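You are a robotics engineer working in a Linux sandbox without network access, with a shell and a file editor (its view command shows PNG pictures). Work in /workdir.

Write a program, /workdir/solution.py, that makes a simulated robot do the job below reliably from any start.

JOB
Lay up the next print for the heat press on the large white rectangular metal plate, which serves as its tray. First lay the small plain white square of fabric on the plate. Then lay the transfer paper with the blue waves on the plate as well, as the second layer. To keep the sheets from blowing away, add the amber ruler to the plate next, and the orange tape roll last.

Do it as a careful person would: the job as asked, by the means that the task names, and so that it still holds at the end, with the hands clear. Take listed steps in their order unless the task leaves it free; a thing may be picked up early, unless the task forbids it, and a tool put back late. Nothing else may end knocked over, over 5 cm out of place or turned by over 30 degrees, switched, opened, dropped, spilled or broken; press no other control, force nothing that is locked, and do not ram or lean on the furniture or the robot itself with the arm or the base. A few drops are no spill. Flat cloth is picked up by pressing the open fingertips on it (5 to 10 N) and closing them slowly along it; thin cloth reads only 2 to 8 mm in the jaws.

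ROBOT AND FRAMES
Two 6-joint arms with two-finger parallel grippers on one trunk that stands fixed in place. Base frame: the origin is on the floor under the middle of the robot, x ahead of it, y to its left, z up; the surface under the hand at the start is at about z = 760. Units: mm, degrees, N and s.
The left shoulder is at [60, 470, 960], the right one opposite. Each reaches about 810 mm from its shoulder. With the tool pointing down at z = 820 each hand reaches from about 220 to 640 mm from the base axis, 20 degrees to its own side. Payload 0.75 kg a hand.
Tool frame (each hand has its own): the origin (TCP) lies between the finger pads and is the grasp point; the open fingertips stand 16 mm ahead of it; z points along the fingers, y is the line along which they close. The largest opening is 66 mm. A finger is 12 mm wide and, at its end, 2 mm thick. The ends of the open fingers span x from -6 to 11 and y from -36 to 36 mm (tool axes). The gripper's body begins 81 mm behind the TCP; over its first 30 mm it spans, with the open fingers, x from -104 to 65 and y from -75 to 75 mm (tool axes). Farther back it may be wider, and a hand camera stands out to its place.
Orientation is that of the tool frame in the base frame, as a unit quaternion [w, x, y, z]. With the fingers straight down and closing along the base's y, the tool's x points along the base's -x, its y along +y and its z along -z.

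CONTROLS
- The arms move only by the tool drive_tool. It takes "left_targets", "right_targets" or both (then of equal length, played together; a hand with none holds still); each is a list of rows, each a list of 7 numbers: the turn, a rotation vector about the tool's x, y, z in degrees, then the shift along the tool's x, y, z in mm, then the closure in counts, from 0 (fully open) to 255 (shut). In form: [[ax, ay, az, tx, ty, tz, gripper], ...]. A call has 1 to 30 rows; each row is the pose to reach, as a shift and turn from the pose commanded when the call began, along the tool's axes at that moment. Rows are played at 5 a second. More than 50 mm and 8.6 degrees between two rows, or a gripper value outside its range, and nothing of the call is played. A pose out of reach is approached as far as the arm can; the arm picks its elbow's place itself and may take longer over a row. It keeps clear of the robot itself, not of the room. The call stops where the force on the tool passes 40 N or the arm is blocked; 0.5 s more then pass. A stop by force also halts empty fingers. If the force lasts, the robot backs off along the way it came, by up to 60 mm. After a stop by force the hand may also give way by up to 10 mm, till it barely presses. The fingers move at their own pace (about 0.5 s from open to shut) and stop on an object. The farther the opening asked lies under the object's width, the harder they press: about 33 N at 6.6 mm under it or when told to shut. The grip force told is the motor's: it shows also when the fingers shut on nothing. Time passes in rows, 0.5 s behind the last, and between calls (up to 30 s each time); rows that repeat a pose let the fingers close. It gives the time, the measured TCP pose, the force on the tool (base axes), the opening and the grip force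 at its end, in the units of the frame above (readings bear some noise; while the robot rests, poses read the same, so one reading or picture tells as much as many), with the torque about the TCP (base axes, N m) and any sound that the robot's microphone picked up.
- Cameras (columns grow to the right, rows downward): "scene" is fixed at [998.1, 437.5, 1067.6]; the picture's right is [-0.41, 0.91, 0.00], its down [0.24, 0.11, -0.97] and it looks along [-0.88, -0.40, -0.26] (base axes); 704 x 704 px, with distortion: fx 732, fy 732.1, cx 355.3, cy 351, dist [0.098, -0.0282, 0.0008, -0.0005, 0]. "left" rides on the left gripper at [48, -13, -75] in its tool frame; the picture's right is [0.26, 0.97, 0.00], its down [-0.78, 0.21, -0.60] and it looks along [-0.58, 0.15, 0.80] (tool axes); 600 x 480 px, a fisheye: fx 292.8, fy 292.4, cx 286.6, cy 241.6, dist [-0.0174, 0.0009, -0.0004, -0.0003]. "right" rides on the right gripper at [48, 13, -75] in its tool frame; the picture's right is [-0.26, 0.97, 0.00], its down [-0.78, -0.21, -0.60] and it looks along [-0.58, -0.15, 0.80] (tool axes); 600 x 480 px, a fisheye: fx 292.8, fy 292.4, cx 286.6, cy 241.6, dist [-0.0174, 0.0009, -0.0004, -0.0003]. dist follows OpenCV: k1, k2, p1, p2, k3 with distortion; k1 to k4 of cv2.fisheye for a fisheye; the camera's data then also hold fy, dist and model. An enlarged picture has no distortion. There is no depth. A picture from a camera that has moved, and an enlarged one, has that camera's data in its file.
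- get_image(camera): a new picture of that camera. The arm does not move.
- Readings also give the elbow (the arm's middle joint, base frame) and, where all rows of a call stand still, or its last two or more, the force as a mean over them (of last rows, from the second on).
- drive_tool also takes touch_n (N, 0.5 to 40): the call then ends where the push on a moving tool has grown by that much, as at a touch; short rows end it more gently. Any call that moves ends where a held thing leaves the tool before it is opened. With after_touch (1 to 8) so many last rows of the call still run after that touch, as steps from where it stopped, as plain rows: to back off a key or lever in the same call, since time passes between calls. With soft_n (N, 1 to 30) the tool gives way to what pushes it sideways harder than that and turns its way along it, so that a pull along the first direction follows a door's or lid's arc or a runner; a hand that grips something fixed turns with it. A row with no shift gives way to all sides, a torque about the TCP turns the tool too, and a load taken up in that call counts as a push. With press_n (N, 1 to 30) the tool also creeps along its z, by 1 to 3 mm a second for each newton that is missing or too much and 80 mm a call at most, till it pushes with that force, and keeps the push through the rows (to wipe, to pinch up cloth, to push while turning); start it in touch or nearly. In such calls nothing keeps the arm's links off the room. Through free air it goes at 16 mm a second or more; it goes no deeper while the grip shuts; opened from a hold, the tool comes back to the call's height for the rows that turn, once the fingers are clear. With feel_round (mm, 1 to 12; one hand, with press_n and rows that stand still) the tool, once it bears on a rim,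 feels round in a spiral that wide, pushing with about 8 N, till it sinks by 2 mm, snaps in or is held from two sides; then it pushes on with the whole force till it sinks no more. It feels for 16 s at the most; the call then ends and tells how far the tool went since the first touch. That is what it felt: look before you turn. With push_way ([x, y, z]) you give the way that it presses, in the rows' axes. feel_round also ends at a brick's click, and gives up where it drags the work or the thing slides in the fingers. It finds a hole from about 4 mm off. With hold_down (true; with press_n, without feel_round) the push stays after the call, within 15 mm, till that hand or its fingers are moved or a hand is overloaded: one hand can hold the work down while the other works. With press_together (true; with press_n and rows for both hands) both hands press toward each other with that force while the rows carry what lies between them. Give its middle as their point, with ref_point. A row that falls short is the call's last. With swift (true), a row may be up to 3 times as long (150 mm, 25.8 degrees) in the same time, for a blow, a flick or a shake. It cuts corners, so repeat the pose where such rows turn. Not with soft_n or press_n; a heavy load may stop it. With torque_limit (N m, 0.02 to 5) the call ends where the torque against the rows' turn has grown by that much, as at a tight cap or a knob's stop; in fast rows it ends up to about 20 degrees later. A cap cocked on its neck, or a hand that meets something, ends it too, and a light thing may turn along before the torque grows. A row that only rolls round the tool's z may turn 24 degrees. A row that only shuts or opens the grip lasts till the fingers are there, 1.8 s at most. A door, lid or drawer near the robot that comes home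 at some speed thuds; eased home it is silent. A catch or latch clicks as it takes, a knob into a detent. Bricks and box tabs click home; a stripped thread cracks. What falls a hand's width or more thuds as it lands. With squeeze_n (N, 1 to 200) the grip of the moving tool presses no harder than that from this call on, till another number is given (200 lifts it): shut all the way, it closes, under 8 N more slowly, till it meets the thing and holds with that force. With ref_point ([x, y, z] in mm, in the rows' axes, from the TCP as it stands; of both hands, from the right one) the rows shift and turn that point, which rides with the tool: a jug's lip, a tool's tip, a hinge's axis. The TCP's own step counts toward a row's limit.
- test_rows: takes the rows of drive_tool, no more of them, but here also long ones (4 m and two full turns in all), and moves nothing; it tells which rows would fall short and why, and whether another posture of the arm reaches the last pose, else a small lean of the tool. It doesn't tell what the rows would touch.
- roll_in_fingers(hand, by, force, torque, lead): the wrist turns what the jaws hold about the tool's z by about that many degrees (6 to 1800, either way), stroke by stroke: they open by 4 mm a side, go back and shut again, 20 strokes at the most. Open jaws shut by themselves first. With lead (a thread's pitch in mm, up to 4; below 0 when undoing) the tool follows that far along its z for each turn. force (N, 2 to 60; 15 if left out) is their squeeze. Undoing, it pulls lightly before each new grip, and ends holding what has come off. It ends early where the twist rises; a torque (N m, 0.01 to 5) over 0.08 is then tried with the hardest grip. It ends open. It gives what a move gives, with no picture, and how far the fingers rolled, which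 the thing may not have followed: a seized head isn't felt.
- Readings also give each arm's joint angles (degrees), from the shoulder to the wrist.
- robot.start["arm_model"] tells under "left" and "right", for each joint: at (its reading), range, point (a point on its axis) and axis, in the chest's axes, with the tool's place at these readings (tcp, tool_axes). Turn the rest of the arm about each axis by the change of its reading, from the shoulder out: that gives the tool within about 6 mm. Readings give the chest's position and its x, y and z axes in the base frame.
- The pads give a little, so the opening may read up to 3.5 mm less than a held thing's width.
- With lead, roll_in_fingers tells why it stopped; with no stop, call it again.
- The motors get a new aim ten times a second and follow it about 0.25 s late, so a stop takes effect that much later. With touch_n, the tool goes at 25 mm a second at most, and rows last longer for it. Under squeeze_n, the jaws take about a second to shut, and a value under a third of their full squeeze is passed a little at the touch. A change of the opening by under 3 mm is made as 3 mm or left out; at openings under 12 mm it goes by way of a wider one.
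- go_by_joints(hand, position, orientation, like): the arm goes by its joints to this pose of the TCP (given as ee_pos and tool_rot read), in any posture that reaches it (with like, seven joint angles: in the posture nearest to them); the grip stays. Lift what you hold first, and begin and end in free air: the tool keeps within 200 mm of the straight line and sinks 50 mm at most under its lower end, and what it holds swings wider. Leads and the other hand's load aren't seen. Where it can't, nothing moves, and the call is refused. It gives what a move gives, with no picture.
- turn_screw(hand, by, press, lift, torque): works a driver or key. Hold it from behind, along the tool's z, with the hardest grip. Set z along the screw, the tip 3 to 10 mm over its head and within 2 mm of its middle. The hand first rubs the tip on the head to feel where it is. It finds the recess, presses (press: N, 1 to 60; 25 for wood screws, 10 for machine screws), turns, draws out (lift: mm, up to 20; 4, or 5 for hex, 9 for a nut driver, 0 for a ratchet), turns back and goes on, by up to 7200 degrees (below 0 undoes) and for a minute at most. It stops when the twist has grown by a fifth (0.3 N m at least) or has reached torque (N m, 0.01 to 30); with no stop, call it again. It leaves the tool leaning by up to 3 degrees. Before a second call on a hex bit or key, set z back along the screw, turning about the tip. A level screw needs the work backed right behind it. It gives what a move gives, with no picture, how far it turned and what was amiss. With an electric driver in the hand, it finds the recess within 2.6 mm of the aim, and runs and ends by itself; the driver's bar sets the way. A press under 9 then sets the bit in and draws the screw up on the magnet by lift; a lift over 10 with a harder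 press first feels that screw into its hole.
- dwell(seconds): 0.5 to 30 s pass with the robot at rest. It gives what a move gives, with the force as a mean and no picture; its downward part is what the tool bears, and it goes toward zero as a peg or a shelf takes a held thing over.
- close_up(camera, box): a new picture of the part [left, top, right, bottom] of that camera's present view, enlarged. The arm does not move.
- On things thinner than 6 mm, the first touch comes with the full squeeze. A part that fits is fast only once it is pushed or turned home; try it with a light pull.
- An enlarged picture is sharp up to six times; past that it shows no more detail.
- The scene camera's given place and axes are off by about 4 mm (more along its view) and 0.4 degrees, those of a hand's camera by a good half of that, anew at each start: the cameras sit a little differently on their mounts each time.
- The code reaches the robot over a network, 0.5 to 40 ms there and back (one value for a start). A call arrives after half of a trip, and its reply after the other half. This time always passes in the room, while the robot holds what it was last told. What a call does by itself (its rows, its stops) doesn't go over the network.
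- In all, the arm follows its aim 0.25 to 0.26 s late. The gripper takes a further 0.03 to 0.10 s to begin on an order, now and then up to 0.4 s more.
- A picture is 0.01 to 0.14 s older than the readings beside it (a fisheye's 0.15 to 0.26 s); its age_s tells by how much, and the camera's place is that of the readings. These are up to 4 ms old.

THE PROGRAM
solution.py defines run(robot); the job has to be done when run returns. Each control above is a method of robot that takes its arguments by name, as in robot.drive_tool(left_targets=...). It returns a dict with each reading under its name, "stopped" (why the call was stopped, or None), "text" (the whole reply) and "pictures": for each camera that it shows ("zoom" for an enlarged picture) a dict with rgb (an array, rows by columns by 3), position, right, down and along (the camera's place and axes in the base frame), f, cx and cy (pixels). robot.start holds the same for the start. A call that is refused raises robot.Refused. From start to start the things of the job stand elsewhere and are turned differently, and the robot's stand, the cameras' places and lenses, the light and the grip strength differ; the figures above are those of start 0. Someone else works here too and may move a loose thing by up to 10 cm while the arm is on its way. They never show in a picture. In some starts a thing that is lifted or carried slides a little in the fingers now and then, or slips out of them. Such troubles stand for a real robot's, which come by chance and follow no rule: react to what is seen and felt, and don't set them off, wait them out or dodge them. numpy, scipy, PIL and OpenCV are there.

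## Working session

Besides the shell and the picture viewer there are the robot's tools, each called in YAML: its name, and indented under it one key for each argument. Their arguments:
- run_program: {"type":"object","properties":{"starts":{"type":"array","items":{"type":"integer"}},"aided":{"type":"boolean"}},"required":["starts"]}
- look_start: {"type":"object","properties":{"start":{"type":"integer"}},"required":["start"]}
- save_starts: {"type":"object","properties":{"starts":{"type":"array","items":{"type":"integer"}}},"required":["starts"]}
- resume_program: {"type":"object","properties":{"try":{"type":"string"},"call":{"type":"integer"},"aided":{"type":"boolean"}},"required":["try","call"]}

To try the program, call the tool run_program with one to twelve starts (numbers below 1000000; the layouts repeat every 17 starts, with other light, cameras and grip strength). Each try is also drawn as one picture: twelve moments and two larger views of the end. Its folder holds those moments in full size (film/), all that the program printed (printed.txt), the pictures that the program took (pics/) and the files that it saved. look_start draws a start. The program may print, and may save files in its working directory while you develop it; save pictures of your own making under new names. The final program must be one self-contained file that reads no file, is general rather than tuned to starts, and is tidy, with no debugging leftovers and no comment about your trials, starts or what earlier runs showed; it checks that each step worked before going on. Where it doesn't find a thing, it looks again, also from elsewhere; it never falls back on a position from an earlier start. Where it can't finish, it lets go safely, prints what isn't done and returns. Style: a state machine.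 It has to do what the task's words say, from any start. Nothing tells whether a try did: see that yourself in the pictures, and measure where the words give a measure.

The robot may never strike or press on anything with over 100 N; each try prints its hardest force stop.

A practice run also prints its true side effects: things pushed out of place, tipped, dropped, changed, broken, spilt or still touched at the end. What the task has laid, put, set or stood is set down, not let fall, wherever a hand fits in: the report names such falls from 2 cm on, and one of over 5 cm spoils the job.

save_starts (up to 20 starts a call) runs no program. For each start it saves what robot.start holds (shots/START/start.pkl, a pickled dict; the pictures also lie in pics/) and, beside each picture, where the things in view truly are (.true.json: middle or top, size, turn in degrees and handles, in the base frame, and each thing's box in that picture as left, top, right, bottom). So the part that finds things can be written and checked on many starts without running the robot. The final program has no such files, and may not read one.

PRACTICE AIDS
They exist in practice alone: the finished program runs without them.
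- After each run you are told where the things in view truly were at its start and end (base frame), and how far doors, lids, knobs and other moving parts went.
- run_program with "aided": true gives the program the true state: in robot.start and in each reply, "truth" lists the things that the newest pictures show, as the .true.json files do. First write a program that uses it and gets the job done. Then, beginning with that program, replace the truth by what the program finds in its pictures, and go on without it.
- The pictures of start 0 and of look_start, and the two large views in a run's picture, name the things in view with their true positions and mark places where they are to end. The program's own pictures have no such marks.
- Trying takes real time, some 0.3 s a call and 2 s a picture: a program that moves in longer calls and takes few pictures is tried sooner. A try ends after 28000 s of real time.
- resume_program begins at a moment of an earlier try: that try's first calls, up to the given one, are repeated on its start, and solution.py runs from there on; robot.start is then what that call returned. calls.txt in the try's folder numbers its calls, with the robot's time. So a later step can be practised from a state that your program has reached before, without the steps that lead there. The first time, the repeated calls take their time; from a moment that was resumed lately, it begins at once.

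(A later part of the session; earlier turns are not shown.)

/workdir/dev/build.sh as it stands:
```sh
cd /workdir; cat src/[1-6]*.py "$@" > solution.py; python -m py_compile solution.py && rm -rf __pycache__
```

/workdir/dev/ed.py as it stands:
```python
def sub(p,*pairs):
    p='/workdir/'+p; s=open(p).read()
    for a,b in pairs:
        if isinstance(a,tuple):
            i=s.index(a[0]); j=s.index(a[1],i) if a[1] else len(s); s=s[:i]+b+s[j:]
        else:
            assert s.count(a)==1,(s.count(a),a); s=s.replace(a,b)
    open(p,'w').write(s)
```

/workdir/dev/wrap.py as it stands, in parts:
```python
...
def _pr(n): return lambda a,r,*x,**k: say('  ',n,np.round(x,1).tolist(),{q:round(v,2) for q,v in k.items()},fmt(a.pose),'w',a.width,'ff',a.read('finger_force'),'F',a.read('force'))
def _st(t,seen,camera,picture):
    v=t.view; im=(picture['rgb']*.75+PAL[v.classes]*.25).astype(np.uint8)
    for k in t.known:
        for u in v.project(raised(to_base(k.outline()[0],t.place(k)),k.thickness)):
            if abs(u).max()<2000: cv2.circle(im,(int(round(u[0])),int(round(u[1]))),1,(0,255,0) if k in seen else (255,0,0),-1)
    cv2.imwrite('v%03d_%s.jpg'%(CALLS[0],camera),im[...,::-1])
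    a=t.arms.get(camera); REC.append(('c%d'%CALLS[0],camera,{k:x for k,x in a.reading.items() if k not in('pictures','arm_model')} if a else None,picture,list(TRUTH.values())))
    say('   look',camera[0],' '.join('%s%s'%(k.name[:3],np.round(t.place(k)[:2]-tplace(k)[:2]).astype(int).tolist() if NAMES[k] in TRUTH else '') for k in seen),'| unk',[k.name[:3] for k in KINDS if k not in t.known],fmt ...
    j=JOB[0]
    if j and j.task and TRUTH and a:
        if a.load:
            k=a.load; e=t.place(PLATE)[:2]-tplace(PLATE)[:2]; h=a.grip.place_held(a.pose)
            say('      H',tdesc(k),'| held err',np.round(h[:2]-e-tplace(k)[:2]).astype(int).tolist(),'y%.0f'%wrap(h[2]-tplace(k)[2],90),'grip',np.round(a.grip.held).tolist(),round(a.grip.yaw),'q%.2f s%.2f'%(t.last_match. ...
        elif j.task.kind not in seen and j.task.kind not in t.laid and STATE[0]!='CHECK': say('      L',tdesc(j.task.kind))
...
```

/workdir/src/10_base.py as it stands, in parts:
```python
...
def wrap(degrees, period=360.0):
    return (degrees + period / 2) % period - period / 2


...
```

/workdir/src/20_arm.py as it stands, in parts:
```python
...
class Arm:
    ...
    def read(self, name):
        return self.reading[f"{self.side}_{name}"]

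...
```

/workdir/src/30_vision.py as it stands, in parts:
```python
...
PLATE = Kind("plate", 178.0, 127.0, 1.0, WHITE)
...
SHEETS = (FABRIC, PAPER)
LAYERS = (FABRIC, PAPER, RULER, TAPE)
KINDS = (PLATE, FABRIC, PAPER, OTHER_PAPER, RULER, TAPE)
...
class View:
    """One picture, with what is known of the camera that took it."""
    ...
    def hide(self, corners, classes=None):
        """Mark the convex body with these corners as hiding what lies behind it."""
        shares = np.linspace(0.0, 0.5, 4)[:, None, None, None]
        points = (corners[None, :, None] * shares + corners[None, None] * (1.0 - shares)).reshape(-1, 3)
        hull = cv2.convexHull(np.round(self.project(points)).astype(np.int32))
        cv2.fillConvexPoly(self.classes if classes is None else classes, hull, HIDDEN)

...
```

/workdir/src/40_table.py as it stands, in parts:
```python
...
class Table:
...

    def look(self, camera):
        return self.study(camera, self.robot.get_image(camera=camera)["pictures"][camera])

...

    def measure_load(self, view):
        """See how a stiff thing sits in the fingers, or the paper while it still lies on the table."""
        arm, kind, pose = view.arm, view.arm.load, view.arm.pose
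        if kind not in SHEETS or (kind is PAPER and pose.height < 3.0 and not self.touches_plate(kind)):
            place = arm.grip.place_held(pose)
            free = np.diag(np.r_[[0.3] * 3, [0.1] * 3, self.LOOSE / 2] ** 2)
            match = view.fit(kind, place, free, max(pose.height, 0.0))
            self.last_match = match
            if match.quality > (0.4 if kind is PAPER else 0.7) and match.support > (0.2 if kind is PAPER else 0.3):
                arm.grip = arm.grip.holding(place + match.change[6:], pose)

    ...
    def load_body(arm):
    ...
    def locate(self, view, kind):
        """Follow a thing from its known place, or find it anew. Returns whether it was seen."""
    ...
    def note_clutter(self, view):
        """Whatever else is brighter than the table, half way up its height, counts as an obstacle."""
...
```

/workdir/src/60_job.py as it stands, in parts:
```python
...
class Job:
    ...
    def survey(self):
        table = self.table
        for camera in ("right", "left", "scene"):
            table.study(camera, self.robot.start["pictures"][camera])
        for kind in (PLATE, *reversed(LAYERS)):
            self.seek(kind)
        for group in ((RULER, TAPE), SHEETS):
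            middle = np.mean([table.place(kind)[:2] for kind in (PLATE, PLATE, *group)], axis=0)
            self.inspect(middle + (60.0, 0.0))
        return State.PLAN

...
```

View /workdir/dev/m.png

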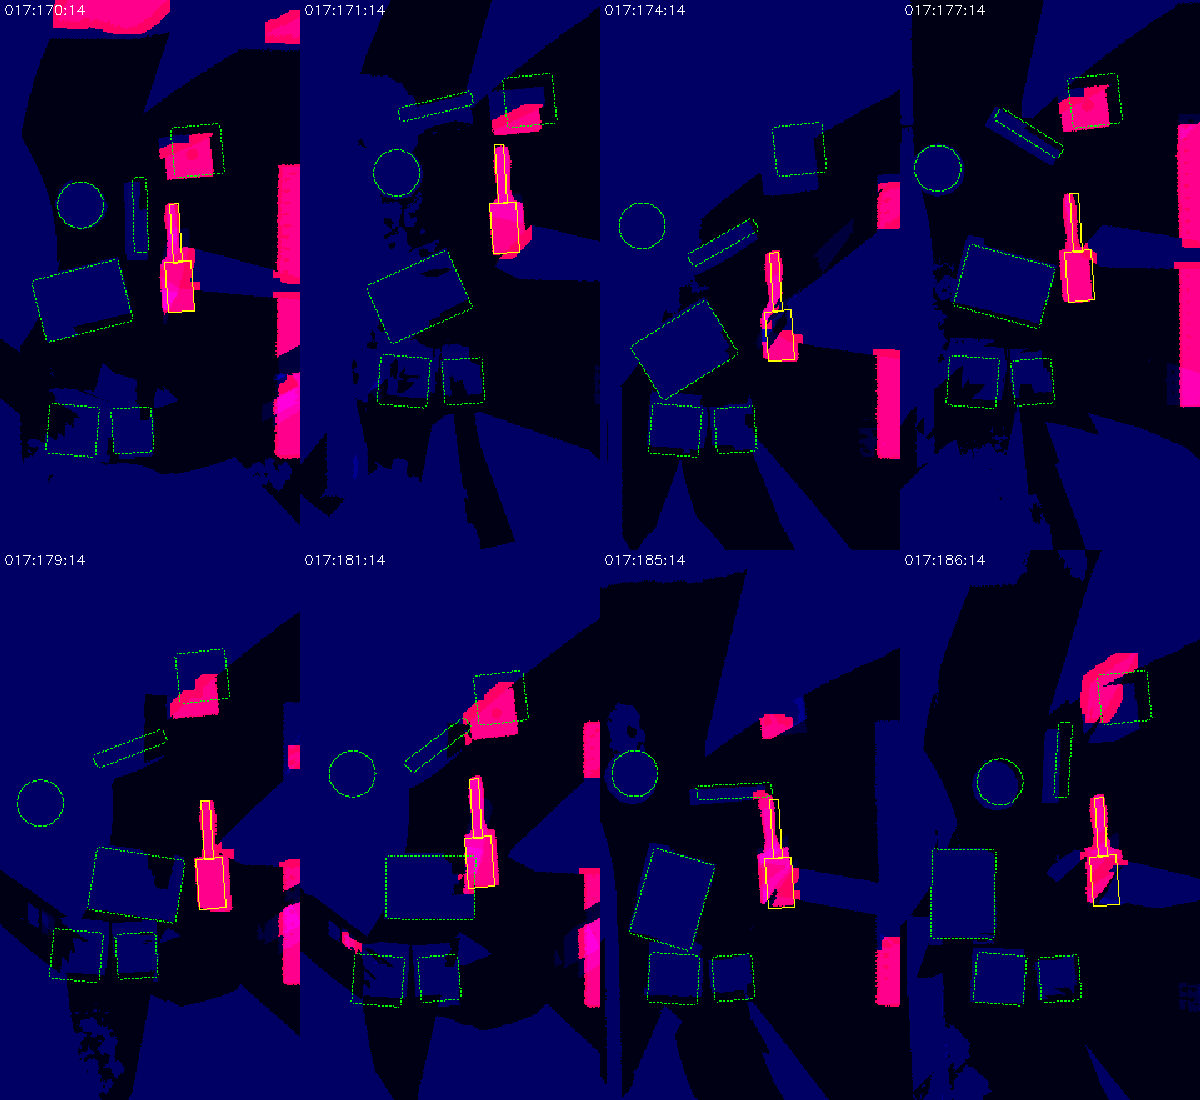

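```bash
cd /workdir && python - <<'EOF'
import sys; sys.path.insert(0,'dev')
from ed import sub
sub('src/40_table.py',
(("    def look(self, camera):","    def measure_load"),
'''    def look(self, *cameras, pictures=None):
        """Bring the table up to date from new pictures, or given ones. Returns the things seen."""
        pictures = pictures or {camera: self.robot.get_image(camera=camera)["pictures"][camera] for camera in cameras}
        views = [View(camera, pictures[camera], self.belief, self.arms.get(camera)) for camera in cameras]
        seen = [self.study(view) for view in views]
        if self.known.issuperset((PLATE, *LAYERS)) and not any(arm.load for arm in self.arms.values()):
            for view, things in zip(views, seen):
                if view.arm and things:
                    self.note_clutter(view)
        return sum(seen, [])

    def study(self, view):
        self.view = view
        loads = [arm.load for arm in self.arms.values()]
        if view.arm and view.arm.load:
            self.measure_load(view)
            view.hide(self.load_body(view.arm))
        free = [kind for kind in KINDS if kind not in loads and not (kind in self.laid and kind in SHEETS)]
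        return [kind for kind in sorted(free, key=lambda kind: kind not in self.known) if self.locate(view, kind)]

'''))
sub('src/60_job.py',
('''        for camera in ("right", "left", "scene"):
            table.study(camera, self.robot.start["pictures"][camera])
''','''        table.look("right", "left", "scene", pictures=self.robot.start["pictures"])
'''))
sub('dev/wrap.py',("def _st(t,seen,camera,picture):\n    v=t.view;","def _st(t,seen,v):\n    camera,picture=v.name,v.picture;"))
import re,glob
for f in glob.glob('dev/*.py'):
    s=open(f).read()
    n=re.sub(r'table\.study\((\w+),(\w+)\)',r'table.look(\1,pictures={\1:\2})',s)
    if n!=s: open(f,'w').write(n); print(f)
EOF
grep -n "study" dev/*.py | head; sh dev/build.sh dev/wrap.py
```

```text
dev/stat.py
dev/tb.py
dev/tv.py
dev/tc.py
dev/wrap.py:69:hook(Arm,'move',_mv); hook(Arm,'press',_pr('press')); hook(Arm,'set_fingers',_pr('fingers')); hook(Arm,'note_touch',_pr('touch')); hook(Table,'study',_st)
```

run_program:
  starts: [202,188,198,189,187,192,193,194,195,197,200,203]
  aided: true

```text
start 202: the program ran to its end; ended at 223 s after 120 calls; force stops 0; side effects: none; picture: runs/018_start202/film.png
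truly, at the start (base frame, mm): blank fabric patch middle [440.0, -140.0, 761.0], its own corners [[397.0, -98.0, 761.0], [403.0, -188.0, 761.0], [483.0, -182.0, 761.0], [477.0, -92.0, 761.0]], 100% lying open; blank photo plate middle [320.0, 19.0, 761.0], turned 162.0 degrees; wave transfer middle [320.0, -140.0, 760.0], its own corners [[275.0, -86.0, 760.0], [266.0, -186.0, 760.0], [365.0, -194.0, 760.0], [374.0, -95.0, 760.0]], 100% lying open; amber ruler middle [447.0, 232.0, 761.0], turned -178.0 degrees; heat tape roll middle [250.0, 270.0, 766.0], turned -6.0 degrees; lint roller middle [523.0, 112.0, 786.0], turned -86.0 degrees; sticky roll middle [526.0, 58.0, 786.0], turned to 0.0 degrees (shut 0.0, open 360.0); flower transfer middle [570.0, 420.0, 760.0], its own corners [[515.0, 464.0, 760.0], [526.0, 365.0, 760.0], [625.0, 375.0, 760.0], [615.0, 475.0, 760.0]], 100% lying open
truly, at the end (base frame, mm): blank fabric patch middle [310.0, 23.0, 762.0], its own corners [[257.0, -4.0, 762.0], [344.0, -28.0, 762.0], [364.0, 50.0, 762.0], [277.0, 72.0, 762.0]], 100% lying open; blank photo plate middle [320.0, 19.0, 761.0], turned 162.0 degrees; wave transfer middle [316.0, 14.0, 764.0], its own corners [[284.0, 74.0, 762.0], [254.0, -12.0, 761.0], [345.0, -49.0, 763.0], [378.0, 45.0, 763.0]], 100% lying open; amber ruler middle [335.0, 14.0, 765.0], turned 74.0 degrees; heat tape roll middle [306.0, 24.0, 776.0], turned 3.0 degrees; flower transfer middle [570.0, 420.0, 760.0], its own corners [[515.0, 464.0, 760.0], [526.0, 365.0, 760.0], [625.0, 375.0, 760.0], [615.0, 475.0, 760.0]], 100% lying open; lint roller middle [523.0, 112.0, 786.0], turned -86.0 degrees
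truly, parts that move: sticky roll turns from 0 (shut) to 360 (open) degrees: 0 at the start, 0 to 0 on the way, 0 at the end
The print is laid up.

start 188: the program ran to its end; ended at 276 s after 147 calls; force stops 0; side effects: none; picture: runs/018_start188/film.png
truly, at the start (base frame, mm): blank fabric patch middle [490.0, -40.0, 761.0], its own corners [[447.0, 2.0, 761.0], [453.0, -88.0, 761.0], [533.0, -82.0, 761.0], [527.0, 8.0, 761.0]], 100% lying open; blank photo plate middle [401.0, 129.0, 761.0], turned 114.0 degrees; wave transfer middle [370.0, -40.0, 760.0], its own corners [[325.0, 14.0, 760.0], [316.0, -85.0, 760.0], [415.0, -94.0, 760.0], [424.0, 5.0, 760.0]], 100% lying open; amber ruler middle [435.0, 509.0, 761.0], turned -166.0 degrees; heat tape roll middle [356.0, 376.0, 766.0], turned -86.0 degrees; lint roller middle [573.0, 322.0, 786.0], turned -86.0 degrees; sticky roll middle [576.0, 268.0, 786.0], turned to 0.0 degrees (shut 0.0, open 360.0); flower transfer middle [620.0, 520.0, 760.0], its own corners [[565.0, 564.0, 760.0], [576.0, 465.0, 760.0], [675.0, 476.0, 760.0], [664.0, 575.0, 760.0]], 100% lying open
truly, at the end (base frame, mm): blank fabric patch middle [399.0, 130.0, 762.0], its own corners [[384.0, 72.0, 765.0], [458.0, 121.0, 763.0], [414.0, 188.0, 762.0], [340.0, 138.0, 762.0]], 100% lying open; blank photo plate middle [401.0, 129.0, 761.0], turned 114.0 degrees; wave transfer middle [395.0, 128.0, 765.0], its own corners [[367.0, 79.0, 769.0], [456.0, 104.0, 761.0], [415.0, 194.0, 763.0], [329.0, 143.0, 762.0]], 93% lying open; amber ruler middle [385.0, 150.0, 765.0], turned -151.0 degrees; heat tape roll middle [406.0, 118.0, 774.0], turned -106.0 degrees; lint roller middle [573.0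, 322.0, 786.0], turned -86.0 degrees; flower transfer middle [620.0, 520.0, 760.0], its own corners [[565.0, 564.0, 760.0], [576.0, 465.0, 760.0], [675.0, 476.0, 760.0], [664.0, 575.0, 760.0]], 100% lying open; sticky roll middle [576.0, 268.0, 786.0], turned to 0.0 degrees (shut 0.0, open 360.0)
truly, parts that move: sticky roll turns from 0 (shut) to 360 (open) degrees: 0 at the start, 0 to 0 on the way, 0 at the end
The print is laid up.

start 198: the program ran to its end; ended at 244 s after 122 calls; force stops 0; side effects: none; picture: runs/018_start198/film.png
truly, at the start (base frame, mm): blank fabric patch middle [440.0, -140.0, 761.0], its own corners [[397.0, -98.0, 761.0], [403.0, -188.0, 761.0], [483.0, -182.0, 761.0], [477.0, -92.0, 761.0]], 100% lying open; blank photo plate middle [426.0, 43.0, 761.0], turned 89.0 degrees; wave transfer middle [320.0, -140.0, 760.0], its own corners [[275.0, -86.0, 760.0], [266.0, -186.0, 760.0], [365.0, -194.0, 760.0], [374.0, -95.0, 760.0]], 100% lying open; amber ruler middle [442.0, 324.0, 761.0], turned -143.0 degrees; heat tape roll middle [287.0, 267.0, 766.0], turned -113.0 degrees; lint roller middle [523.0, 153.0, 786.0], turned -86.0 degrees; sticky roll middle [526.0, 99.0, 786.0], turned to 0.0 degrees (shut 0.0, open 360.0); flower transfer middle [570.0, 420.0, 760.0], its own corners [[515.0, 464.0, 760.0], [526.0, 365.0, 760.0], [625.0, 375.0, 760.0], [615.0, 475.0, 760.0]], 100% lying open
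truly, at the end (base frame, mm): blank fabric patch middle [435.0, 43.0, 762.0], its own corners [[394.0, 0.0, 762.0], [483.0, 8.0, 764.0], [475.0, 87.0, 762.0], [387.0, 78.0, 762.0]], 100% lying open; blank photo plate middle [426.0, 43.0, 761.0], turned 89.0 degrees; wave transfer middle [419.0, 54.0, 764.0], its own corners [[373.0, 3.0, 761.0], [466.0, 4.0, 762.0], [468.0, 104.0, 761.0], [368.0, 103.0, 761.0]], 100% lying open; amber ruler middle [425.0, 74.0, 765.0], turned -178.0 degrees; heat tape roll middle [427.0, 25.0, 773.0], turned -173.0 degrees; flower transfer middle [570.0, 420.0, 760.0], its own corners [[515.0, 464.0, 760.0], [526.0, 365.0, 760.0], [625.0, 375.0, 760.0], [615.0, 475.0, 760.0]], 100% lying open; lint roller middle [523.0, 153.0, 786.0], turned -86.0 degrees
truly, parts that move: sticky roll turns from 0 (shut) to 360 (open) degrees: 0 at the start, 0 to 0 on the way, 0 at the end
The print is laid up.

start 189: the program ran to its end; ended at 119 s after 58 calls; force stops 0; side effects: none; picture: runs/018_start189/film.png
truly, at the start (base frame, mm): blank fabric patch middle [490.0, -90.0, 761.0], its own corners [[447.0, -48.0, 761.0], [453.0, -138.0, 761.0], [533.0, -132.0, 761.0], [527.0, -42.0, 761.0]], 100% lying open; blank photo plate middle [512.0, 50.0, 761.0], turned -90.0 degrees; wave transfer middle [370.0, -90.0, 760.0], its own corners [[325.0, -36.0, 760.0], [316.0, -136.0, 760.0], [415.0, -144.0, 760.0], [424.0, -45.0, 760.0]], 100% lying open; amber ruler middle [582.0, 220.0, 761.0], turned -90.0 degrees; heat tape roll middle [489.0, 180.0, 766.0], turned 37.0 degrees; lint roller middle [685.0, 110.0, 786.0], turned -86.0 degrees; sticky roll middle [688.0, 56.0, 786.0], turned to 0.0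 degrees (shut 0.0, open 360.0)
truly, at the end (base frame, mm): blank fabric patch middle [318.0, -322.0, 761.0], its own corners [[276.0, -278.0, 761.0], [279.0, -368.0, 761.0], [359.0, -366.0, 761.0], [356.0, -276.0, 761.0]], 100% lying open; blank photo plate middle [512.0, 50.0, 761.0], turned -90.0 degrees; wave transfer middle [370.0, -90.0, 760.0], its own corners [[325.0, -36.0, 760.0], [316.0, -136.0, 760.0], [415.0, -144.0, 760.0], [424.0, -45.0, 760.0]], 100% lying open; amber ruler middle [582.0, 220.0, 761.0], turned -90.0 degrees; heat tape roll middle [489.0, 180.0, 766.0], turned 37.0 degrees; flower transfer middle [620.0, 470.0, 760.0], its own corners [[565.0, 514.0, 760.0], [576.0, 415.0, 760.0], [675.0, 425.0, 760.0], [665.0, 525.0, 760.0]], 100% lying open
truly, parts that move: sticky roll turns from 0 (shut) to 360 (open) degrees: 0 at the start, 0 to 0 on the way, 0 at the end
Not done: fabric square, wave transfer, ruler, tape roll

start 187: the program ran to its end; ended at 229 s after 118 calls; force stops 0; side effects: none; picture: runs/018_start187/film.png
truly, at the start (base frame, mm): blank fabric patch middle [440.0, -140.0, 761.0], its own corners [[397.0, -98.0, 761.0], [403.0, -188.0, 761.0], [483.0, -182.0, 761.0], [477.0, -92.0, 761.0]], 100% lying open; blank photo plate middle [339.0, 118.0, 761.0], turned 104.0 degrees; wave transfer middle [320.0, -140.0, 760.0], its own corners [[275.0, -86.0, 760.0], [266.0, -186.0, 760.0], [365.0, -194.0, 760.0], [374.0, -95.0, 760.0]], 100% lying open; amber ruler middle [454.0, 289.0, 761.0], turned 92.0 degrees; heat tape roll middle [335.0, 309.0, 766.0], turned -4.0 degrees; lint roller middle [523.0, 204.0, 786.0], turned -86.0 degrees; flower transfer middle [570.0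, 420.0, 760.0], its own corners [[515.0, 464.0, 760.0], [526.0, 365.0, 760.0], [625.0, 375.0, 760.0], [615.0, 475.0, 760.0]], 100% lying open; sticky roll middle [526.0, 150.0, 786.0], turned to 0.0 degrees (shut 0.0, open 360.0)
truly, at the end (base frame, mm): blank fabric patch middle [346.0, 120.0, 762.0], its own corners [[299.0, 157.0, 762.0], [315.0, 70.0, 762.0], [393.0, 83.0, 762.0], [377.0, 171.0, 762.0]], 100% lying open; blank photo plate middle [339.0, 118.0, 761.0], turned 104.0 degrees; wave transfer middle [328.0, 119.0, 764.0], its own corners [[303.0, 53.0, 761.0], [391.0, 91.0, 763.0], [354.0, 184.0, 763.0], [262.0, 144.0, 763.0]], 100% lying open; amber ruler middle [328.0, 147.0, 764.0], turned -163.0 degrees; heat tape roll middle [342.0, 106.0, 772.0], turned -28.0 degrees; flower transfer middle [570.0, 420.0, 760.0], its own corners [[515.0, 464.0, 760.0], [526.0, 365.0, 760.0], [625.0, 375.0, 760.0], [615.0, 475.0, 760.0]], 100% lying open; lint roller middle [523.0, 204.0, 786.0], turned -86.0 degrees; sticky roll middle [526.0, 150.0, 786.0], turned to 0.0 degrees (shut 0.0, open 360.0)
truly, parts that move: sticky roll turns from 0 (shut) to 360 (open) degrees: 0 at the start, 0 to 0 on the way, 0 at the end
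The print is laid up.

start 192: the program ran to its end; ended at 194 s after 106 calls; force stops 0; side effects: none; picture: runs/018_start192/film.png
truly, at the start (base frame, mm): blank fabric patch middle [490.0, -40.0, 761.0], its own corners [[447.0, 2.0, 761.0], [453.0, -88.0, 761.0], [533.0, -82.0, 761.0], [527.0, 8.0, 761.0]], 100% lying open; blank photo plate middle [389.0, 114.0, 761.0], turned 83.0 degrees; wave transfer middle [370.0, -40.0, 760.0], its own corners [[325.0, 14.0, 760.0], [316.0, -85.0, 760.0], [415.0, -94.0, 760.0], [424.0, 5.0, 760.0]], 100% lying open; amber ruler middle [440.0, 492.0, 761.0], turned -42.0 degrees; heat tape roll middle [395.0, 283.0, 766.0], turned -12.0 degrees; lint roller middle [573.0, 247.0, 786.0], turned -86.0 degrees; sticky roll middle [576.0, 193.0, 786.0], turned to 0.0 degrees (shut 0.0, open 360.0); flower transfer middle [620.0, 520.0, 760.0], its own corners [[565.0, 564.0, 760.0], [576.0, 465.0, 760.0], [675.0, 476.0, 760.0], [664.0, 575.0, 760.0]], 100% lying open
truly, at the end (base frame, mm): blank fabric patch middle [382.0, 123.0, 762.0], its own corners [[338.0, 81.0, 762.0], [390.0, 125.0, 762.0], [431.0, 158.0, 762.0], [341.0, 161.0, 762.0]], 94% lying open; blank photo plate middle [389.0, 114.0, 761.0], turned 83.0 degrees; wave transfer middle [385.0, 116.0, 765.0], its own corners [[347.0, 168.0, 780.0], [331.0, 72.0, 763.0], [430.0, 63.0, 761.0], [435.0, 162.0, 763.0]], 100% lying open; amber ruler middle [379.0, 90.0, 765.0], turned -7.0 degrees; heat tape roll middle [389.0, 126.0, 775.0], turned -24.0 degrees; flower transfer middle [620.0, 520.0, 760.0], its own corners [[565.0, 564.0, 760.0], [576.0, 465.0, 760.0], [675.0, 476.0, 760.0], [664.0, 575.0, 760.0]], 100%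 lying open; lint roller middle [573.0, 247.0, 786.0], turned -86.0 degrees; sticky roll middle [576.0, 193.0, 786.0], turned to 0.0 degrees (shut 0.0, open 360.0)
truly, parts that move: sticky roll turns from 0 (shut) to 360 (open) degrees: 0 at the start, 0 to 0 on the way, 0 at the end
The print is laid up.

start 193: the program ran to its end; ended at 205 s after 114 calls; force stops 0; side effects: none; picture: runs/018_start193/film.png
truly, at the start (base frame, mm): blank fabric patch middle [490.0, -40.0, 761.0], its own corners [[447.0, 2.0, 761.0], [453.0, -88.0, 761.0], [533.0, -82.0, 761.0], [527.0, 8.0, 761.0]], 100% lying open; blank photo plate middle [367.0, 104.0, 761.0], turned 72.0 degrees; wave transfer middle [370.0, -40.0, 760.0], its own corners [[325.0, 14.0, 760.0], [316.0, -86.0, 760.0], [415.0, -94.0, 760.0], [424.0, 5.0, 760.0]], 100% lying open; amber ruler middle [498.0, 255.0, 761.0], turned -80.0 degrees; heat tape roll middle [351.0, 292.0, 766.0], turned 173.0 degrees; lint roller middle [616.0, 160.0, 786.0], turned -86.0 degrees; sticky roll middle [619.0, 106.0, 786.0], turned to 0.0 degrees (shut 0.0, open 360.0); flower transfer middle [620.0, 520.0, 760.0], its own corners [[565.0, 564.0, 760.0], [576.0, 465.0, 760.0], [675.0, 475.0, 760.0], [665.0, 575.0, 760.0]], 100% lying open
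truly, at the end (base frame, mm): blank fabric patch middle [360.0, 107.0, 762.0], its own corners [[313.0, 69.0, 762.0], [378.0, 106.0, 762.0], [410.0, 140.0, 764.0], [320.0, 148.0, 762.0]], 98% lying open; blank photo plate middle [367.0, 104.0, 761.0], turned 72.0 degrees; wave transfer middle [358.0, 98.0, 765.0], its own corners [[326.0, 159.0, 761.0], [298.0, 65.0, 763.0], [395.0, 40.0, 761.0], [386.0, 107.0, 790.0]], 96% lying open; amber ruler middle [355.0, 76.0, 765.0], turned -17.0 degrees; heat tape roll middle [368.0, 111.0, 775.0], turned 149.0 degrees; flower transfer middle [620.0, 520.0, 760.0], its own corners [[565.0, 564.0, 760.0], [576.0, 465.0, 760.0], [675.0, 475.0, 760.0], [665.0, 575.0, 760.0]], 100% lying open
truly, parts that move: sticky roll turns from 0 (shut) to 360 (open) degrees: 0 at the start, 0 to 0 on the way, 0 at the end
The print is laid up.

start 194: the program ran to its end; ended at 216 s after 119 calls; force stops 0; side effects: none; picture: runs/018_start194/film.png
truly, at the start (base frame, mm): blank fabric patch middle [440.0, -40.0, 761.0], its own corners [[397.0, 2.0, 761.0], [403.0, -88.0, 761.0], [483.0, -82.0, 761.0], [477.0, 8.0, 761.0]], 100% lying open; blank photo plate middle [385.0, 150.0, 761.0], turned 74.0 degrees; wave transfer middle [320.0, -40.0, 760.0], its own corners [[275.0, 14.0, 760.0], [266.0, -86.0, 760.0], [365.0, -94.0, 760.0], [374.0, 5.0, 760.0]], 100% lying open; amber ruler middle [437.0, 456.0, 761.0], turned -33.0 degrees; heat tape roll middle [254.0, 387.0, 766.0], turned -177.0 degrees; lint roller middle [523.0, 225.0, 786.0], turned -86.0 degrees; sticky roll middle [526.0, 171.0, 786.0], turned to 0.0 degrees (shut 0.0, open 360.0); flower transfer middle [570.0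, 520.0, 760.0], its own corners [[515.0, 564.0, 760.0], [526.0, 465.0, 760.0], [625.0, 475.0, 760.0], [615.0, 575.0, 760.0]], 100% lying open
truly, at the end (base frame, mm): blank fabric patch middle [389.0, 145.0, 762.0], its own corners [[335.0, 120.0, 762.0], [420.0, 95.0, 762.0], [443.0, 171.0, 762.0], [357.0, 196.0, 762.0]], 100% lying open; blank photo plate middle [385.0, 150.0, 761.0], turned 74.0 degrees; wave transfer middle [383.0, 153.0, 764.0], its own corners [[328.0, 114.0, 761.0], [415.0, 94.0, 762.0], [443.0, 189.0, 762.0], [345.0, 211.0, 761.0]], 100% lying open; amber ruler middle [392.0, 174.0, 765.0], turned -17.0 degrees; heat tape roll middle [384.0, 135.0, 775.0], turned 123.0 degrees; flower transfer middle [570.0, 520.0, 760.0], its own corners [[515.0, 564.0, 760.0], [526.0, 465.0, 760.0], [625.0, 475.0, 760.0], [615.0, 575.0, 760.0]], 100% lying open; lint roller middle [523.0, 225.0, 786.0], turned -86.0 degrees; sticky roll middle [526.0, 171.0, 786.0], turned to 0.0 degrees (shut 0.0, open 360.0)
truly, parts that move: sticky roll turns from 0 (shut) to 360 (open) degrees: 0 at the start, 0 to 0 on the way, 0 at the end
The print is laid up.

start 195: the program ran to its end; ended at 227 s after 117 calls; force stops 0; side effects: none; picture: runs/018_start195/film.png
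truly, at the start (base frame, mm): blank fabric patch middle [440.0, -90.0, 761.0], its own corners [[397.0, -48.0, 761.0], [403.0, -138.0, 761.0], [483.0, -132.0, 761.0], [477.0, -42.0, 761.0]], 100% lying open; blank photo plate middle [431.0, 50.0, 761.0], turned -90.0 degrees; wave transfer middle [320.0, -90.0, 760.0], its own corners [[275.0, -36.0, 760.0], [266.0, -135.0, 760.0], [365.0, -144.0, 760.0], [374.0, -45.0, 760.0]], 100% lying open; amber ruler middle [501.0, 220.0, 761.0], turned -90.0 degrees; heat tape roll middle [362.0, 201.0, 766.0], turned 175.0 degrees; sticky roll middle [607.0, 56.0, 786.0], turned to 0.0 degrees (shut 0.0, open 360.0); lint roller middle [604.0, 110.0, 786.0], turned -86.0 degrees; flower transfer middle [570.0, 470.0, 760.0], its own corners [[515.0, 514.0, 760.0], [526.0, 415.0, 760.0], [625.0, 426.0, 760.0], [614.0, 525.0, 760.0]], 100% lying open
truly, at the end (base frame, mm): blank photo plate middle [431.0, 50.0, 761.0], turned -90.0 degrees; wave transfer middle [425.0, 44.0, 765.0], its own corners [[381.0, -8.0, 761.0], [471.0, -5.0, 764.0], [473.0, 94.0, 763.0], [373.0, 91.0, 763.0]], 100% lying open; amber ruler middle [425.0, 73.0, 765.0], turned -1.0 degrees; heat tape roll middle [431.0, 38.0, 776.0], turned 157.0 degrees; flower transfer middle [570.0, 470.0, 760.0], its own corners [[515.0, 514.0, 760.0], [526.0, 415.0, 760.0], [625.0, 426.0, 760.0], [614.0, 525.0, 760.0]], 100% lying open
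truly, parts that move: sticky roll turns from 0 (shut) to 360 (open) degrees: 0 at the start, 0 to 0 on the way, 0 at the end
The print is laid up.

start 197: the program ran to its end; ended at 232 s after 126 calls; force stops 0; side effects: none; picture: runs/018_start197/film.png
truly, at the start (base frame, mm): blank fabric patch middle [490.0, -90.0, 761.0], its own corners [[447.0, -48.0, 761.0], [453.0, -138.0, 761.0], [533.0, -132.0, 761.0], [527.0, -42.0, 761.0]], 100% lying open; blank photo plate middle [447.0, 50.0, 761.0], turned -90.0 degrees; wave transfer middle [370.0, -90.0, 760.0], its own corners [[325.0, -36.0, 760.0], [316.0, -136.0, 760.0], [415.0, -144.0, 760.0], [424.0, -45.0, 760.0]], 100% lying open; amber ruler middle [468.0, 295.0, 761.0], turned -19.0 degrees; heat tape roll middle [437.0, 181.0, 766.0], turned -81.0 degrees; lint roller middle [620.0, 110.0, 786.0], turned -86.0 degrees; flower transfer middle [620.0, 470.0, 760.0], its own corners [[565.0, 514.0, 760.0], [576.0, 415.0, 760.0], [675.0, 425.0, 760.0], [665.0, 525.0, 760.0]], 100% lying open; sticky roll middle [623.0, 56.0, 786.0], turned to 0.0 degrees (shut 0.0, open 360.0)
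truly, at the end (base frame, mm): blank fabric patch middle [453.0, 48.0, 762.0], its own corners [[411.0, 5.0, 762.0], [500.0, 12.0, 764.0], [495.0, 91.0, 762.0], [405.0, 85.0, 762.0]], 100% lying open; blank photo plate middle [447.0, 50.0, 761.0], turned -90.0 degrees; wave transfer middle [466.0, 51.0, 764.0], its own corners [[423.0, 2.0, 766.0], [515.0, 3.0, 761.0], [514.0, 102.0, 763.0], [414.0, 98.0, 762.0]], 100% lying open; amber ruler middle [440.0, 80.0, 764.0], turned 8.0 degrees; heat tape roll middle [448.0, 45.0, 775.0], turned -120.0 degrees; flower transfer middle [620.0, 470.0, 760.0], its own corners [[565.0, 514.0, 760.0], [576.0, 415.0, 760.0], [675.0, 425.0, 760.0], [665.0, 525.0, 760.0]], 100% lying open
truly, parts that move: sticky roll turns from 0 (shut) to 360 (open) degrees: 0 at the start, 0 to 0 on the way, 0 at the end
The print is laid up.

start 200: the program ran to its end; ended at 206 s after 117 calls; force stops 0; side effects: none; picture: runs/018_start200/film.png
truly, at the start (base frame, mm): blank fabric patch middle [440.0, -40.0, 761.0], its own corners [[397.0, 2.0, 761.0], [403.0, -88.0, 761.0], [483.0, -82.0, 761.0], [477.0, 8.0, 761.0]], 100% lying open; blank photo plate middle [383.0, 147.0, 761.0], turned 76.0 degrees; wave transfer middle [320.0, -40.0, 760.0], its own corners [[275.0, 14.0, 760.0], [266.0, -86.0, 760.0], [365.0, -94.0, 760.0], [374.0, 5.0, 760.0]], 100% lying open; amber ruler middle [370.0, 464.0, 761.0], turned 154.0 degrees; heat tape roll middle [287.0, 307.0, 766.0], turned 104.0 degrees; flower transfer middle [570.0, 520.0, 760.0], its own corners [[515.0, 564.0, 760.0], [526.0, 465.0, 760.0], [625.0, 475.0, 760.0], [615.0, 575.0, 760.0]], 100% lying open; lint roller middle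 [523.0, 232.0, 786.0], turned -86.0 degrees; sticky roll middle [526.0, 178.0, 786.0], turned to 0.0 degrees (shut 0.0, open 360.0)
truly, at the end (base frame, mm): blank fabric patch middle [392.0, 163.0, 762.0], its own corners [[342.0, 131.0, 762.0], [404.0, 171.0, 762.0], [448.0, 186.0, 762.0], [361.0, 209.0, 762.0]], 89% lying open; blank photo plate middle [383.0, 147.0, 761.0], turned 76.0 degrees; wave transfer middle [386.0, 147.0, 764.0], its own corners [[324.0, 118.0, 761.0], [407.0, 83.0, 761.0], [451.0, 171.0, 763.0], [359.0, 211.0, 763.0]], 100% lying open; amber ruler middle [391.0, 174.0, 765.0], turned 169.0 degrees; heat tape roll middle [380.0, 136.0, 774.0], turned 100.0 degrees; flower transfer middle [570.0, 520.0, 760.0], its own corners [[515.0, 564.0, 760.0], [526.0, 465.0, 760.0], [625.0, 475.0, 760.0], [615.0, 575.0, 760.0]], 100% lying open; lint roller middle [523.0, 232.0, 786.0], turned -86.0 degrees; sticky roll middle [526.0, 178.0, 786.0], turned to 0.0 degrees (shut 0.0, open 360.0)
truly, parts that move: sticky roll turns from 0 (shut) to 360 (open) degrees: 0 at the start, 0 to 0 on the way, 0 at the end
The print is laid up.

start 203: the program ran to its end; ended at 253 s after 136 calls; force stops 0; side effects: none; picture: runs/018_start203/film.png
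truly, at the start (base frame, mm): blank fabric patch middle [490.0, -140.0, 761.0], its own corners [[447.0, -98.0, 761.0], [453.0, -188.0, 761.0], [533.0, -182.0, 761.0], [527.0, -92.0, 761.0]], 100% lying open; blank photo plate middle [297.0, 29.0, 761.0], turned 179.0 degrees; wave transfer middle [370.0, -140.0, 760.0], its own corners [[325.0, -86.0, 760.0], [316.0, -186.0, 760.0], [415.0, -194.0, 760.0], [424.0, -95.0, 760.0]], 100% lying open; amber ruler middle [497.0, 295.0, 761.0], turned -94.0 degrees; heat tape roll middle [371.0, 252.0, 766.0], turned -114.0 degrees; lint roller middle [573.0, 116.0, 786.0], turned -86.0 degrees; sticky roll middle [576.0, 62.0, 786.0], turned to 0.0 degrees (shut 0.0, open 360.0); flower transfer middle [620.0, 420.0, 760.0], its own corners [[565.0, 464.0, 760.0], [576.0, 365.0, 760.0], [675.0, 375.0, 760.0], [665.0, 475.0, 760.0]], 100% lying open
truly, at the end (base frame, mm): blank fabric patch middle [307.0, 40.0, 762.0], its own corners [[264.0, -2.0, 762.0], [354.0, 2.0, 762.0], [350.0, 82.0, 762.0], [261.0, 77.0, 763.0]], 100% lying open; blank photo plate middle [297.0, 29.0, 761.0], turned 179.0 degrees; wave transfer middle [308.0, 35.0, 764.0], its own corners [[256.0, 79.0, 761.0], [260.0, -12.0, 762.0], [359.0, -13.0, 763.0], [354.0, 87.0, 763.0]], 100% lying open; amber ruler middle [315.0, 32.0, 765.0], turned -89.0 degrees; heat tape roll middle [286.0, 29.0, 775.0], turned -108.0 degrees; flower transfer middle [620.0, 420.0, 760.0], its own corners [[565.0, 464.0, 760.0], [576.0, 365.0, 760.0], [675.0, 375.0, 760.0], [665.0, 475.0, 760.0]], 100% lying open
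truly, parts that move: sticky roll turns from 0 (shut) to 360 (open) degrees: 0 at the start, 0 to 0 on the way, 0 at the end
The print is laid up.
```

```bash
cd /workdir; cut -c1-230 runs/018_start189/out.txt; cat runs/018_start189/printed.txt | tail -3
```

```text
  0    look r fab[4, -4] wav[4, 0] | unk ['pla', 'oth', 'rul', 'tap'] (330.6 -124.1 h257.8 y-0.4 l-0.6 r-0.19)
  0    look l fab[4, -4] wav[5, -3] pla[5, -4] rul[5, -5] tap[6, -4] | unk ['oth'] (373.5 189.9 h259.0 y-3.5 l1.6 r-0.63)
  0    look s pla[4, -3] fab[5, -3] wav[5, -3] | unk ['oth'] 
  1    move r (330.0 -400.0 h220.0 y15.0 l5.0 r0.00) err -0.6 0.7 h-0.9 y0.0 r0.99 w66.0
  2    move l (530.8 146.6 h210.0 y-23.4 l16.0 r0.00) err -0.7 0.3 h-6.0 y0.1 r-0.08 w66.0
  3    look l pla[5, -3] fab[6, -4] rul[5, -3] tap[5, -3] oth[4, -4] | unk [] (532.1 148.6 h203.2 y-23.4 l15.0 r0.00)
  4    move l (448.5 32.1 h210.0 y-32.2 l24.0 r0.00) err 1.3 -0.9 h-7.6 y-0.0 r0.49 w66.0
  5    look l pla[7, -3] fab[7, -3] wav[7, -3] rul[7, -3] tap[7, -3] | unk [] (450.5 31.1 h204.0 y-32.3 l23.8 r0.56)
  5 SURVEY -> PLAN 
  5 PLAN -> APPROACH DRAG fabric square right grip [15.0, 0.0] y120 o14 lean 5/5 berth [521.0, -221.0, -86.0] tw -5/7 st 549/499 cost inf
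  6    move l (330.0 480.0 h220.0 y-15.0 l5.0 r0.00) err 0.6 -1.5 h-4.9 y-0.2 r-0.90 w66.0
  7    move r (497.9 -108.3 h95.0 y33.9 l5.0 r0.00) err -1.8 -3.2 h-8.8 y-0.2 r-0.38 w14.4
  8    look r pla[6, -3] fab[6, -4] wav[6, -3] tap[7, -3] | unk [] (497.7 -113.7 h88.3 y33.7 l4.1 r-0.01)
  9    move r (494.3 -110.7 h40.0 y33.8 l5.0 r0.00) err -0.2 -0.7 h-7.3 y-0.2 r-0.41 w14.4
 10    look r pla[6, -3] fab[6, -4] wav[6, -4] tap[7, -3] | unk [] (494.0 -111.7 h32.7 y33.6 l4.1 r-0.40)
 14    move r (496.5 -109.6 h10.3 y33.9 l5.0 r0.00) err -0.8 -1.0 h-2.8 y0.1 r-0.00 w14.4
 15    look r pla[6, -3] fab[6, -5] wav[6, -4] tap[7, -3] | unk [] (495.0 -111.9 h5.8 y33.8 l4.6 r0.08)
 15 APPROACH -> DRAG 
 16    move r (499.0 -107.9 h5.3 y33.9 l5.0 r0.00) err -0.2 -2.0 h0.1 y-0.4 r-0.12 w14.4
 17    press [3.0] {} (500.2 -108.5 h1.9 y33.5 l5.3 r-0.01) w 14.4 ff 0.5 F [-9.1, -8.8, 8.6]
 20    move r (529.3 -223.0 h45.0 y33.8 l9.9 r0.55) err -7.5 -8.9 h-26.0 y0.2 r0.19 w14.4
 20 DRAG -> CHECK 
 21    move r (521.8 -231.8 h95.0 y34.0 l6.8 r0.74) err -4.4 -2.2 h-2.9 y0.0 r0.10 w14.4
 22    move r (533.2 -204.2 h170.0 y20.5 l4.0 r0.00) err 1.6 -3.4 h1.4 y-0.2 r-0.17 w65.6
 23    look r pla[6, -3] wav[6, -4] tap[7, -2] fab[6, -5] | unk [] (535.2 -207.6 h171.8 y20.2 l4.2 r-0.16)
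 24    move r (452.8 2.5 h170.0 y33.9 l24.0 r0.00) err 2.4 0.5 h-3.5 y-0.3 r-1.21 w65.6
 25    look r pla[7, -2] fab[6, -3] rul[8, -2] tap[7, -1] | unk [] (452.4 5.1 h166.2 y33.5 l24.2 r-0.99)
 25       T fab 10 -257 y2 open 1.00 top 1 cz [1, 1, 1, 1] => sound 0 known True [10.0, -258.0, -88.0] 90x80
 25 CHECK -> PLAN 
 25 PLAN -> APPROACH DRAG fabric square right grip [-15.0, 0.0] y120 o14 lean 0/0 berth [413.0, -273.0, -88.0] tw 1/0 st 542/412 cost inf
 26    move r (526.6 -194.8 h95.0 y31.6 l0.0 r0.00) err -1.7 2.9 h-3.4 y0.1 r0.77 w14.4
 27    look r pla[7, -2] fab[6, -3] wav[6, -2] tap[7, -1] | unk [] (525.5 -191.9 h91.5 y31.7 l-0.1 r0.74)
 28    move r (526.7 -194.8 h40.0 y31.5 l0.0 r0.00) err -0.0 0.9 h-2.4 y-0.2 r0.28 w14.4
 29    look r pla[7, -1] fab[6, -3] wav[6, -2] | unk [] (526.9 -194.1 h37.6 y31.4 l-0.2 r0.29)
 30    move r (526.8 -194.8 h10.3 y31.5 l0.0 r0.00) err -1.0 -1.2 h-3.2 y0.0 r-0.06 w14.4
 31    look r fab[6, -3] | unk [] (525.7 -195.9 h7.0 y31.5 l-0.3 r-0.05)
 31 APPROACH -> DRAG 
 32    move r (526.9 -194.7 h5.3 y31.6 l0.0 r0.00) err -1.3 -1.1 h-4.3 y-0.0 r0.01 w14.4
 33    press [3.0] {} (527.7 -194.7 h1.1 y31.5 l-0.1 r-0.02) w 14.4 ff 0.0 F [-9.0, -6.4, 8.1]
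 36    move r (426.8 -249.9 h45.0 y31.3 l4.2 r-0.30) err -8.9 -5.4 h-18.6 y0.0 r0.08 w14.4
 36 DRAG -> CHECK 
 37    move r (417.9 -255.2 h95.0 y31.4 l1.3 r-0.22) err -2.0 -0.7 h-0.3 y0.0 r-0.02 w14.4
 38    move r (440.5 -259.2 h170.0 y20.4 l0.0 r0.00) err -0.9 0.4 h1.4 y-0.0 r0.14 w65.6
 39    look r pla[7, -1] wav[6, -2] fab[6, -2] | unk [] (439.4 -259.3 h171.2 y20.4 l-0.1 r0.15)
 40    move r (453.3 4.6 h170.0 y33.9 l24.0 r0.00) err 2.2 -0.3 h-4.0 y-0.0 r-0.90 w65.6
 41    look r pla[7, -1] rul[8, -1] tap[8, 0] | unk [] (454.9 4.7 h166.0 y33.9 l23.7 r-0.83)
 41       T fab -92 -314 y2 open 1.00 top 1 cz [1, 1, 1, 1] => sound 0 known True [-92.0, -315.0, -88.0] 90x80
 41 CHECK -> PLAN 
 41 PLAN -> APPROACH DRAG fabric square right grip [-15.0, 0.0] y120 o14 lean 0/0 berth [311.0, -329.0, -88.0] tw 0/0 st 425/295 cost inf
 42    move r (424.5 -250.9 h95.0 y31.6 l0.0 r0.00) err 0.3 4.6 h-2.4 y-0.2 r0.65 w14.4
 43    look r pla[7, -1] fab[5, -2] wav[6, -1] tap[8, 0] | unk [] (425.5 -246.0 h92.9 y31.4 l0.0 r0.62)
 44    move r (424.4 -250.6 h40.0 y31.6 l0.0 r0.00) err 1.8 0.9 h1.6 y0.1 r0.02 w14.4
 45    look r pla[7, -1] fab[6, -1] wav[6, -1] | unk [] (426.0 -250.1 h41.2 y31.8 l0.6 r0.00)
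 46    move r (424.6 -250.5 h10.3 y31.7 l0.0 r0.00) err 0.8 -0.1 h-1.0 y0.1 r-0.01 w14.4
 47    look r fab[6, -2] wav[6, -1] | unk [] (425.0 -250.6 h9.4 y31.8 l0.1 r0.01)
 47 APPROACH -> DRAG 
 48    move r (424.6 -250.7 h5.3 y31.7 l0.0 r0.00) err -0.3 -0.1 h-2.3 y-0.3 r-0.00 w14.4
 49    press [3.0] {} (424.7 -251.1 h1.0 y31.3 l0.1 r-0.00) w 14.4 ff 0.0 F [-4.0, -3.2, 7.3]
 52    move r (324.6 -306.6 h45.0 y31.1 l4.0 r-0.12) err -8.8 -5.6 h-11.4 y0.0 r-0.07 w14.4
 52 DRAG -> CHECK 
 53    move r (315.8 -312.1 h95.0 y31.2 l1.3 r-0.19) err -2.3 -0.9 h-0.5 y0.1 r0.25 w14.4
 54    move r (338.0 -316.0 h170.0 y20.5 l0.0 r0.00) err 0.2 -1.1 h1.7 y0.2 r-0.18 w66.0
 55    look r wav[6, -1] fab[5, -2] | unk [] (337.4 -317.6 h171.3 y20.7 l0.1 r-0.21)
 56    move r (453.2 4.7 h170.0 y34.0 l24.0 r0.00) err 3.1 -2.0 h-7.7 y-0.3 r-0.61 w66.0
 57    look r pla[7, -1] rul[8, -1] tap[8, 0] | unk [] (456.1 2.7 h162.5 y33.6 l23.1 r-0.56)
 57       T fab -194 -372 y2 open 1.00 top 1 cz [1, 1, 1, 1] => sound 0 known True [-194.0, -374.0, -88.0] 90x80
 57 CHECK -> PLAN 
 57 PLAN -> FINISH 
 58    move r (330.0 -400.0 h220.0 y15.0 l5.0 r0.00) err 1.5 1.9 h-4.9 y0.2 r0.17 w66.0
 58 FINISH -> DONE 
 58 END pla at 512 50 y0 onpla fab -194 -372 y2 open 1.00 top 1 cz [1, 1, 1, 1] | wav -142 -140 y-5 open 1.00 top 0 cz [0, 0, 0, 0] | rul 70 170 y0 z [0, 3] tilt 0 | tap -23 130 y37 z [0, 12] tilt 0
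 58 left [ 0.5 -0.2  0.4 -0.5 -2.5 -2.9] [-0.18  1.4   0.24  0.08 -0.13  0.01]
 58 right [-0.6 -0.  -0.1  0.8 -0.2 -1.5] [-0.9  -1.14 -2.58  0.02  0.16 -0.01]
Not done: fabric square, wave transfer, ruler, tape roll
```

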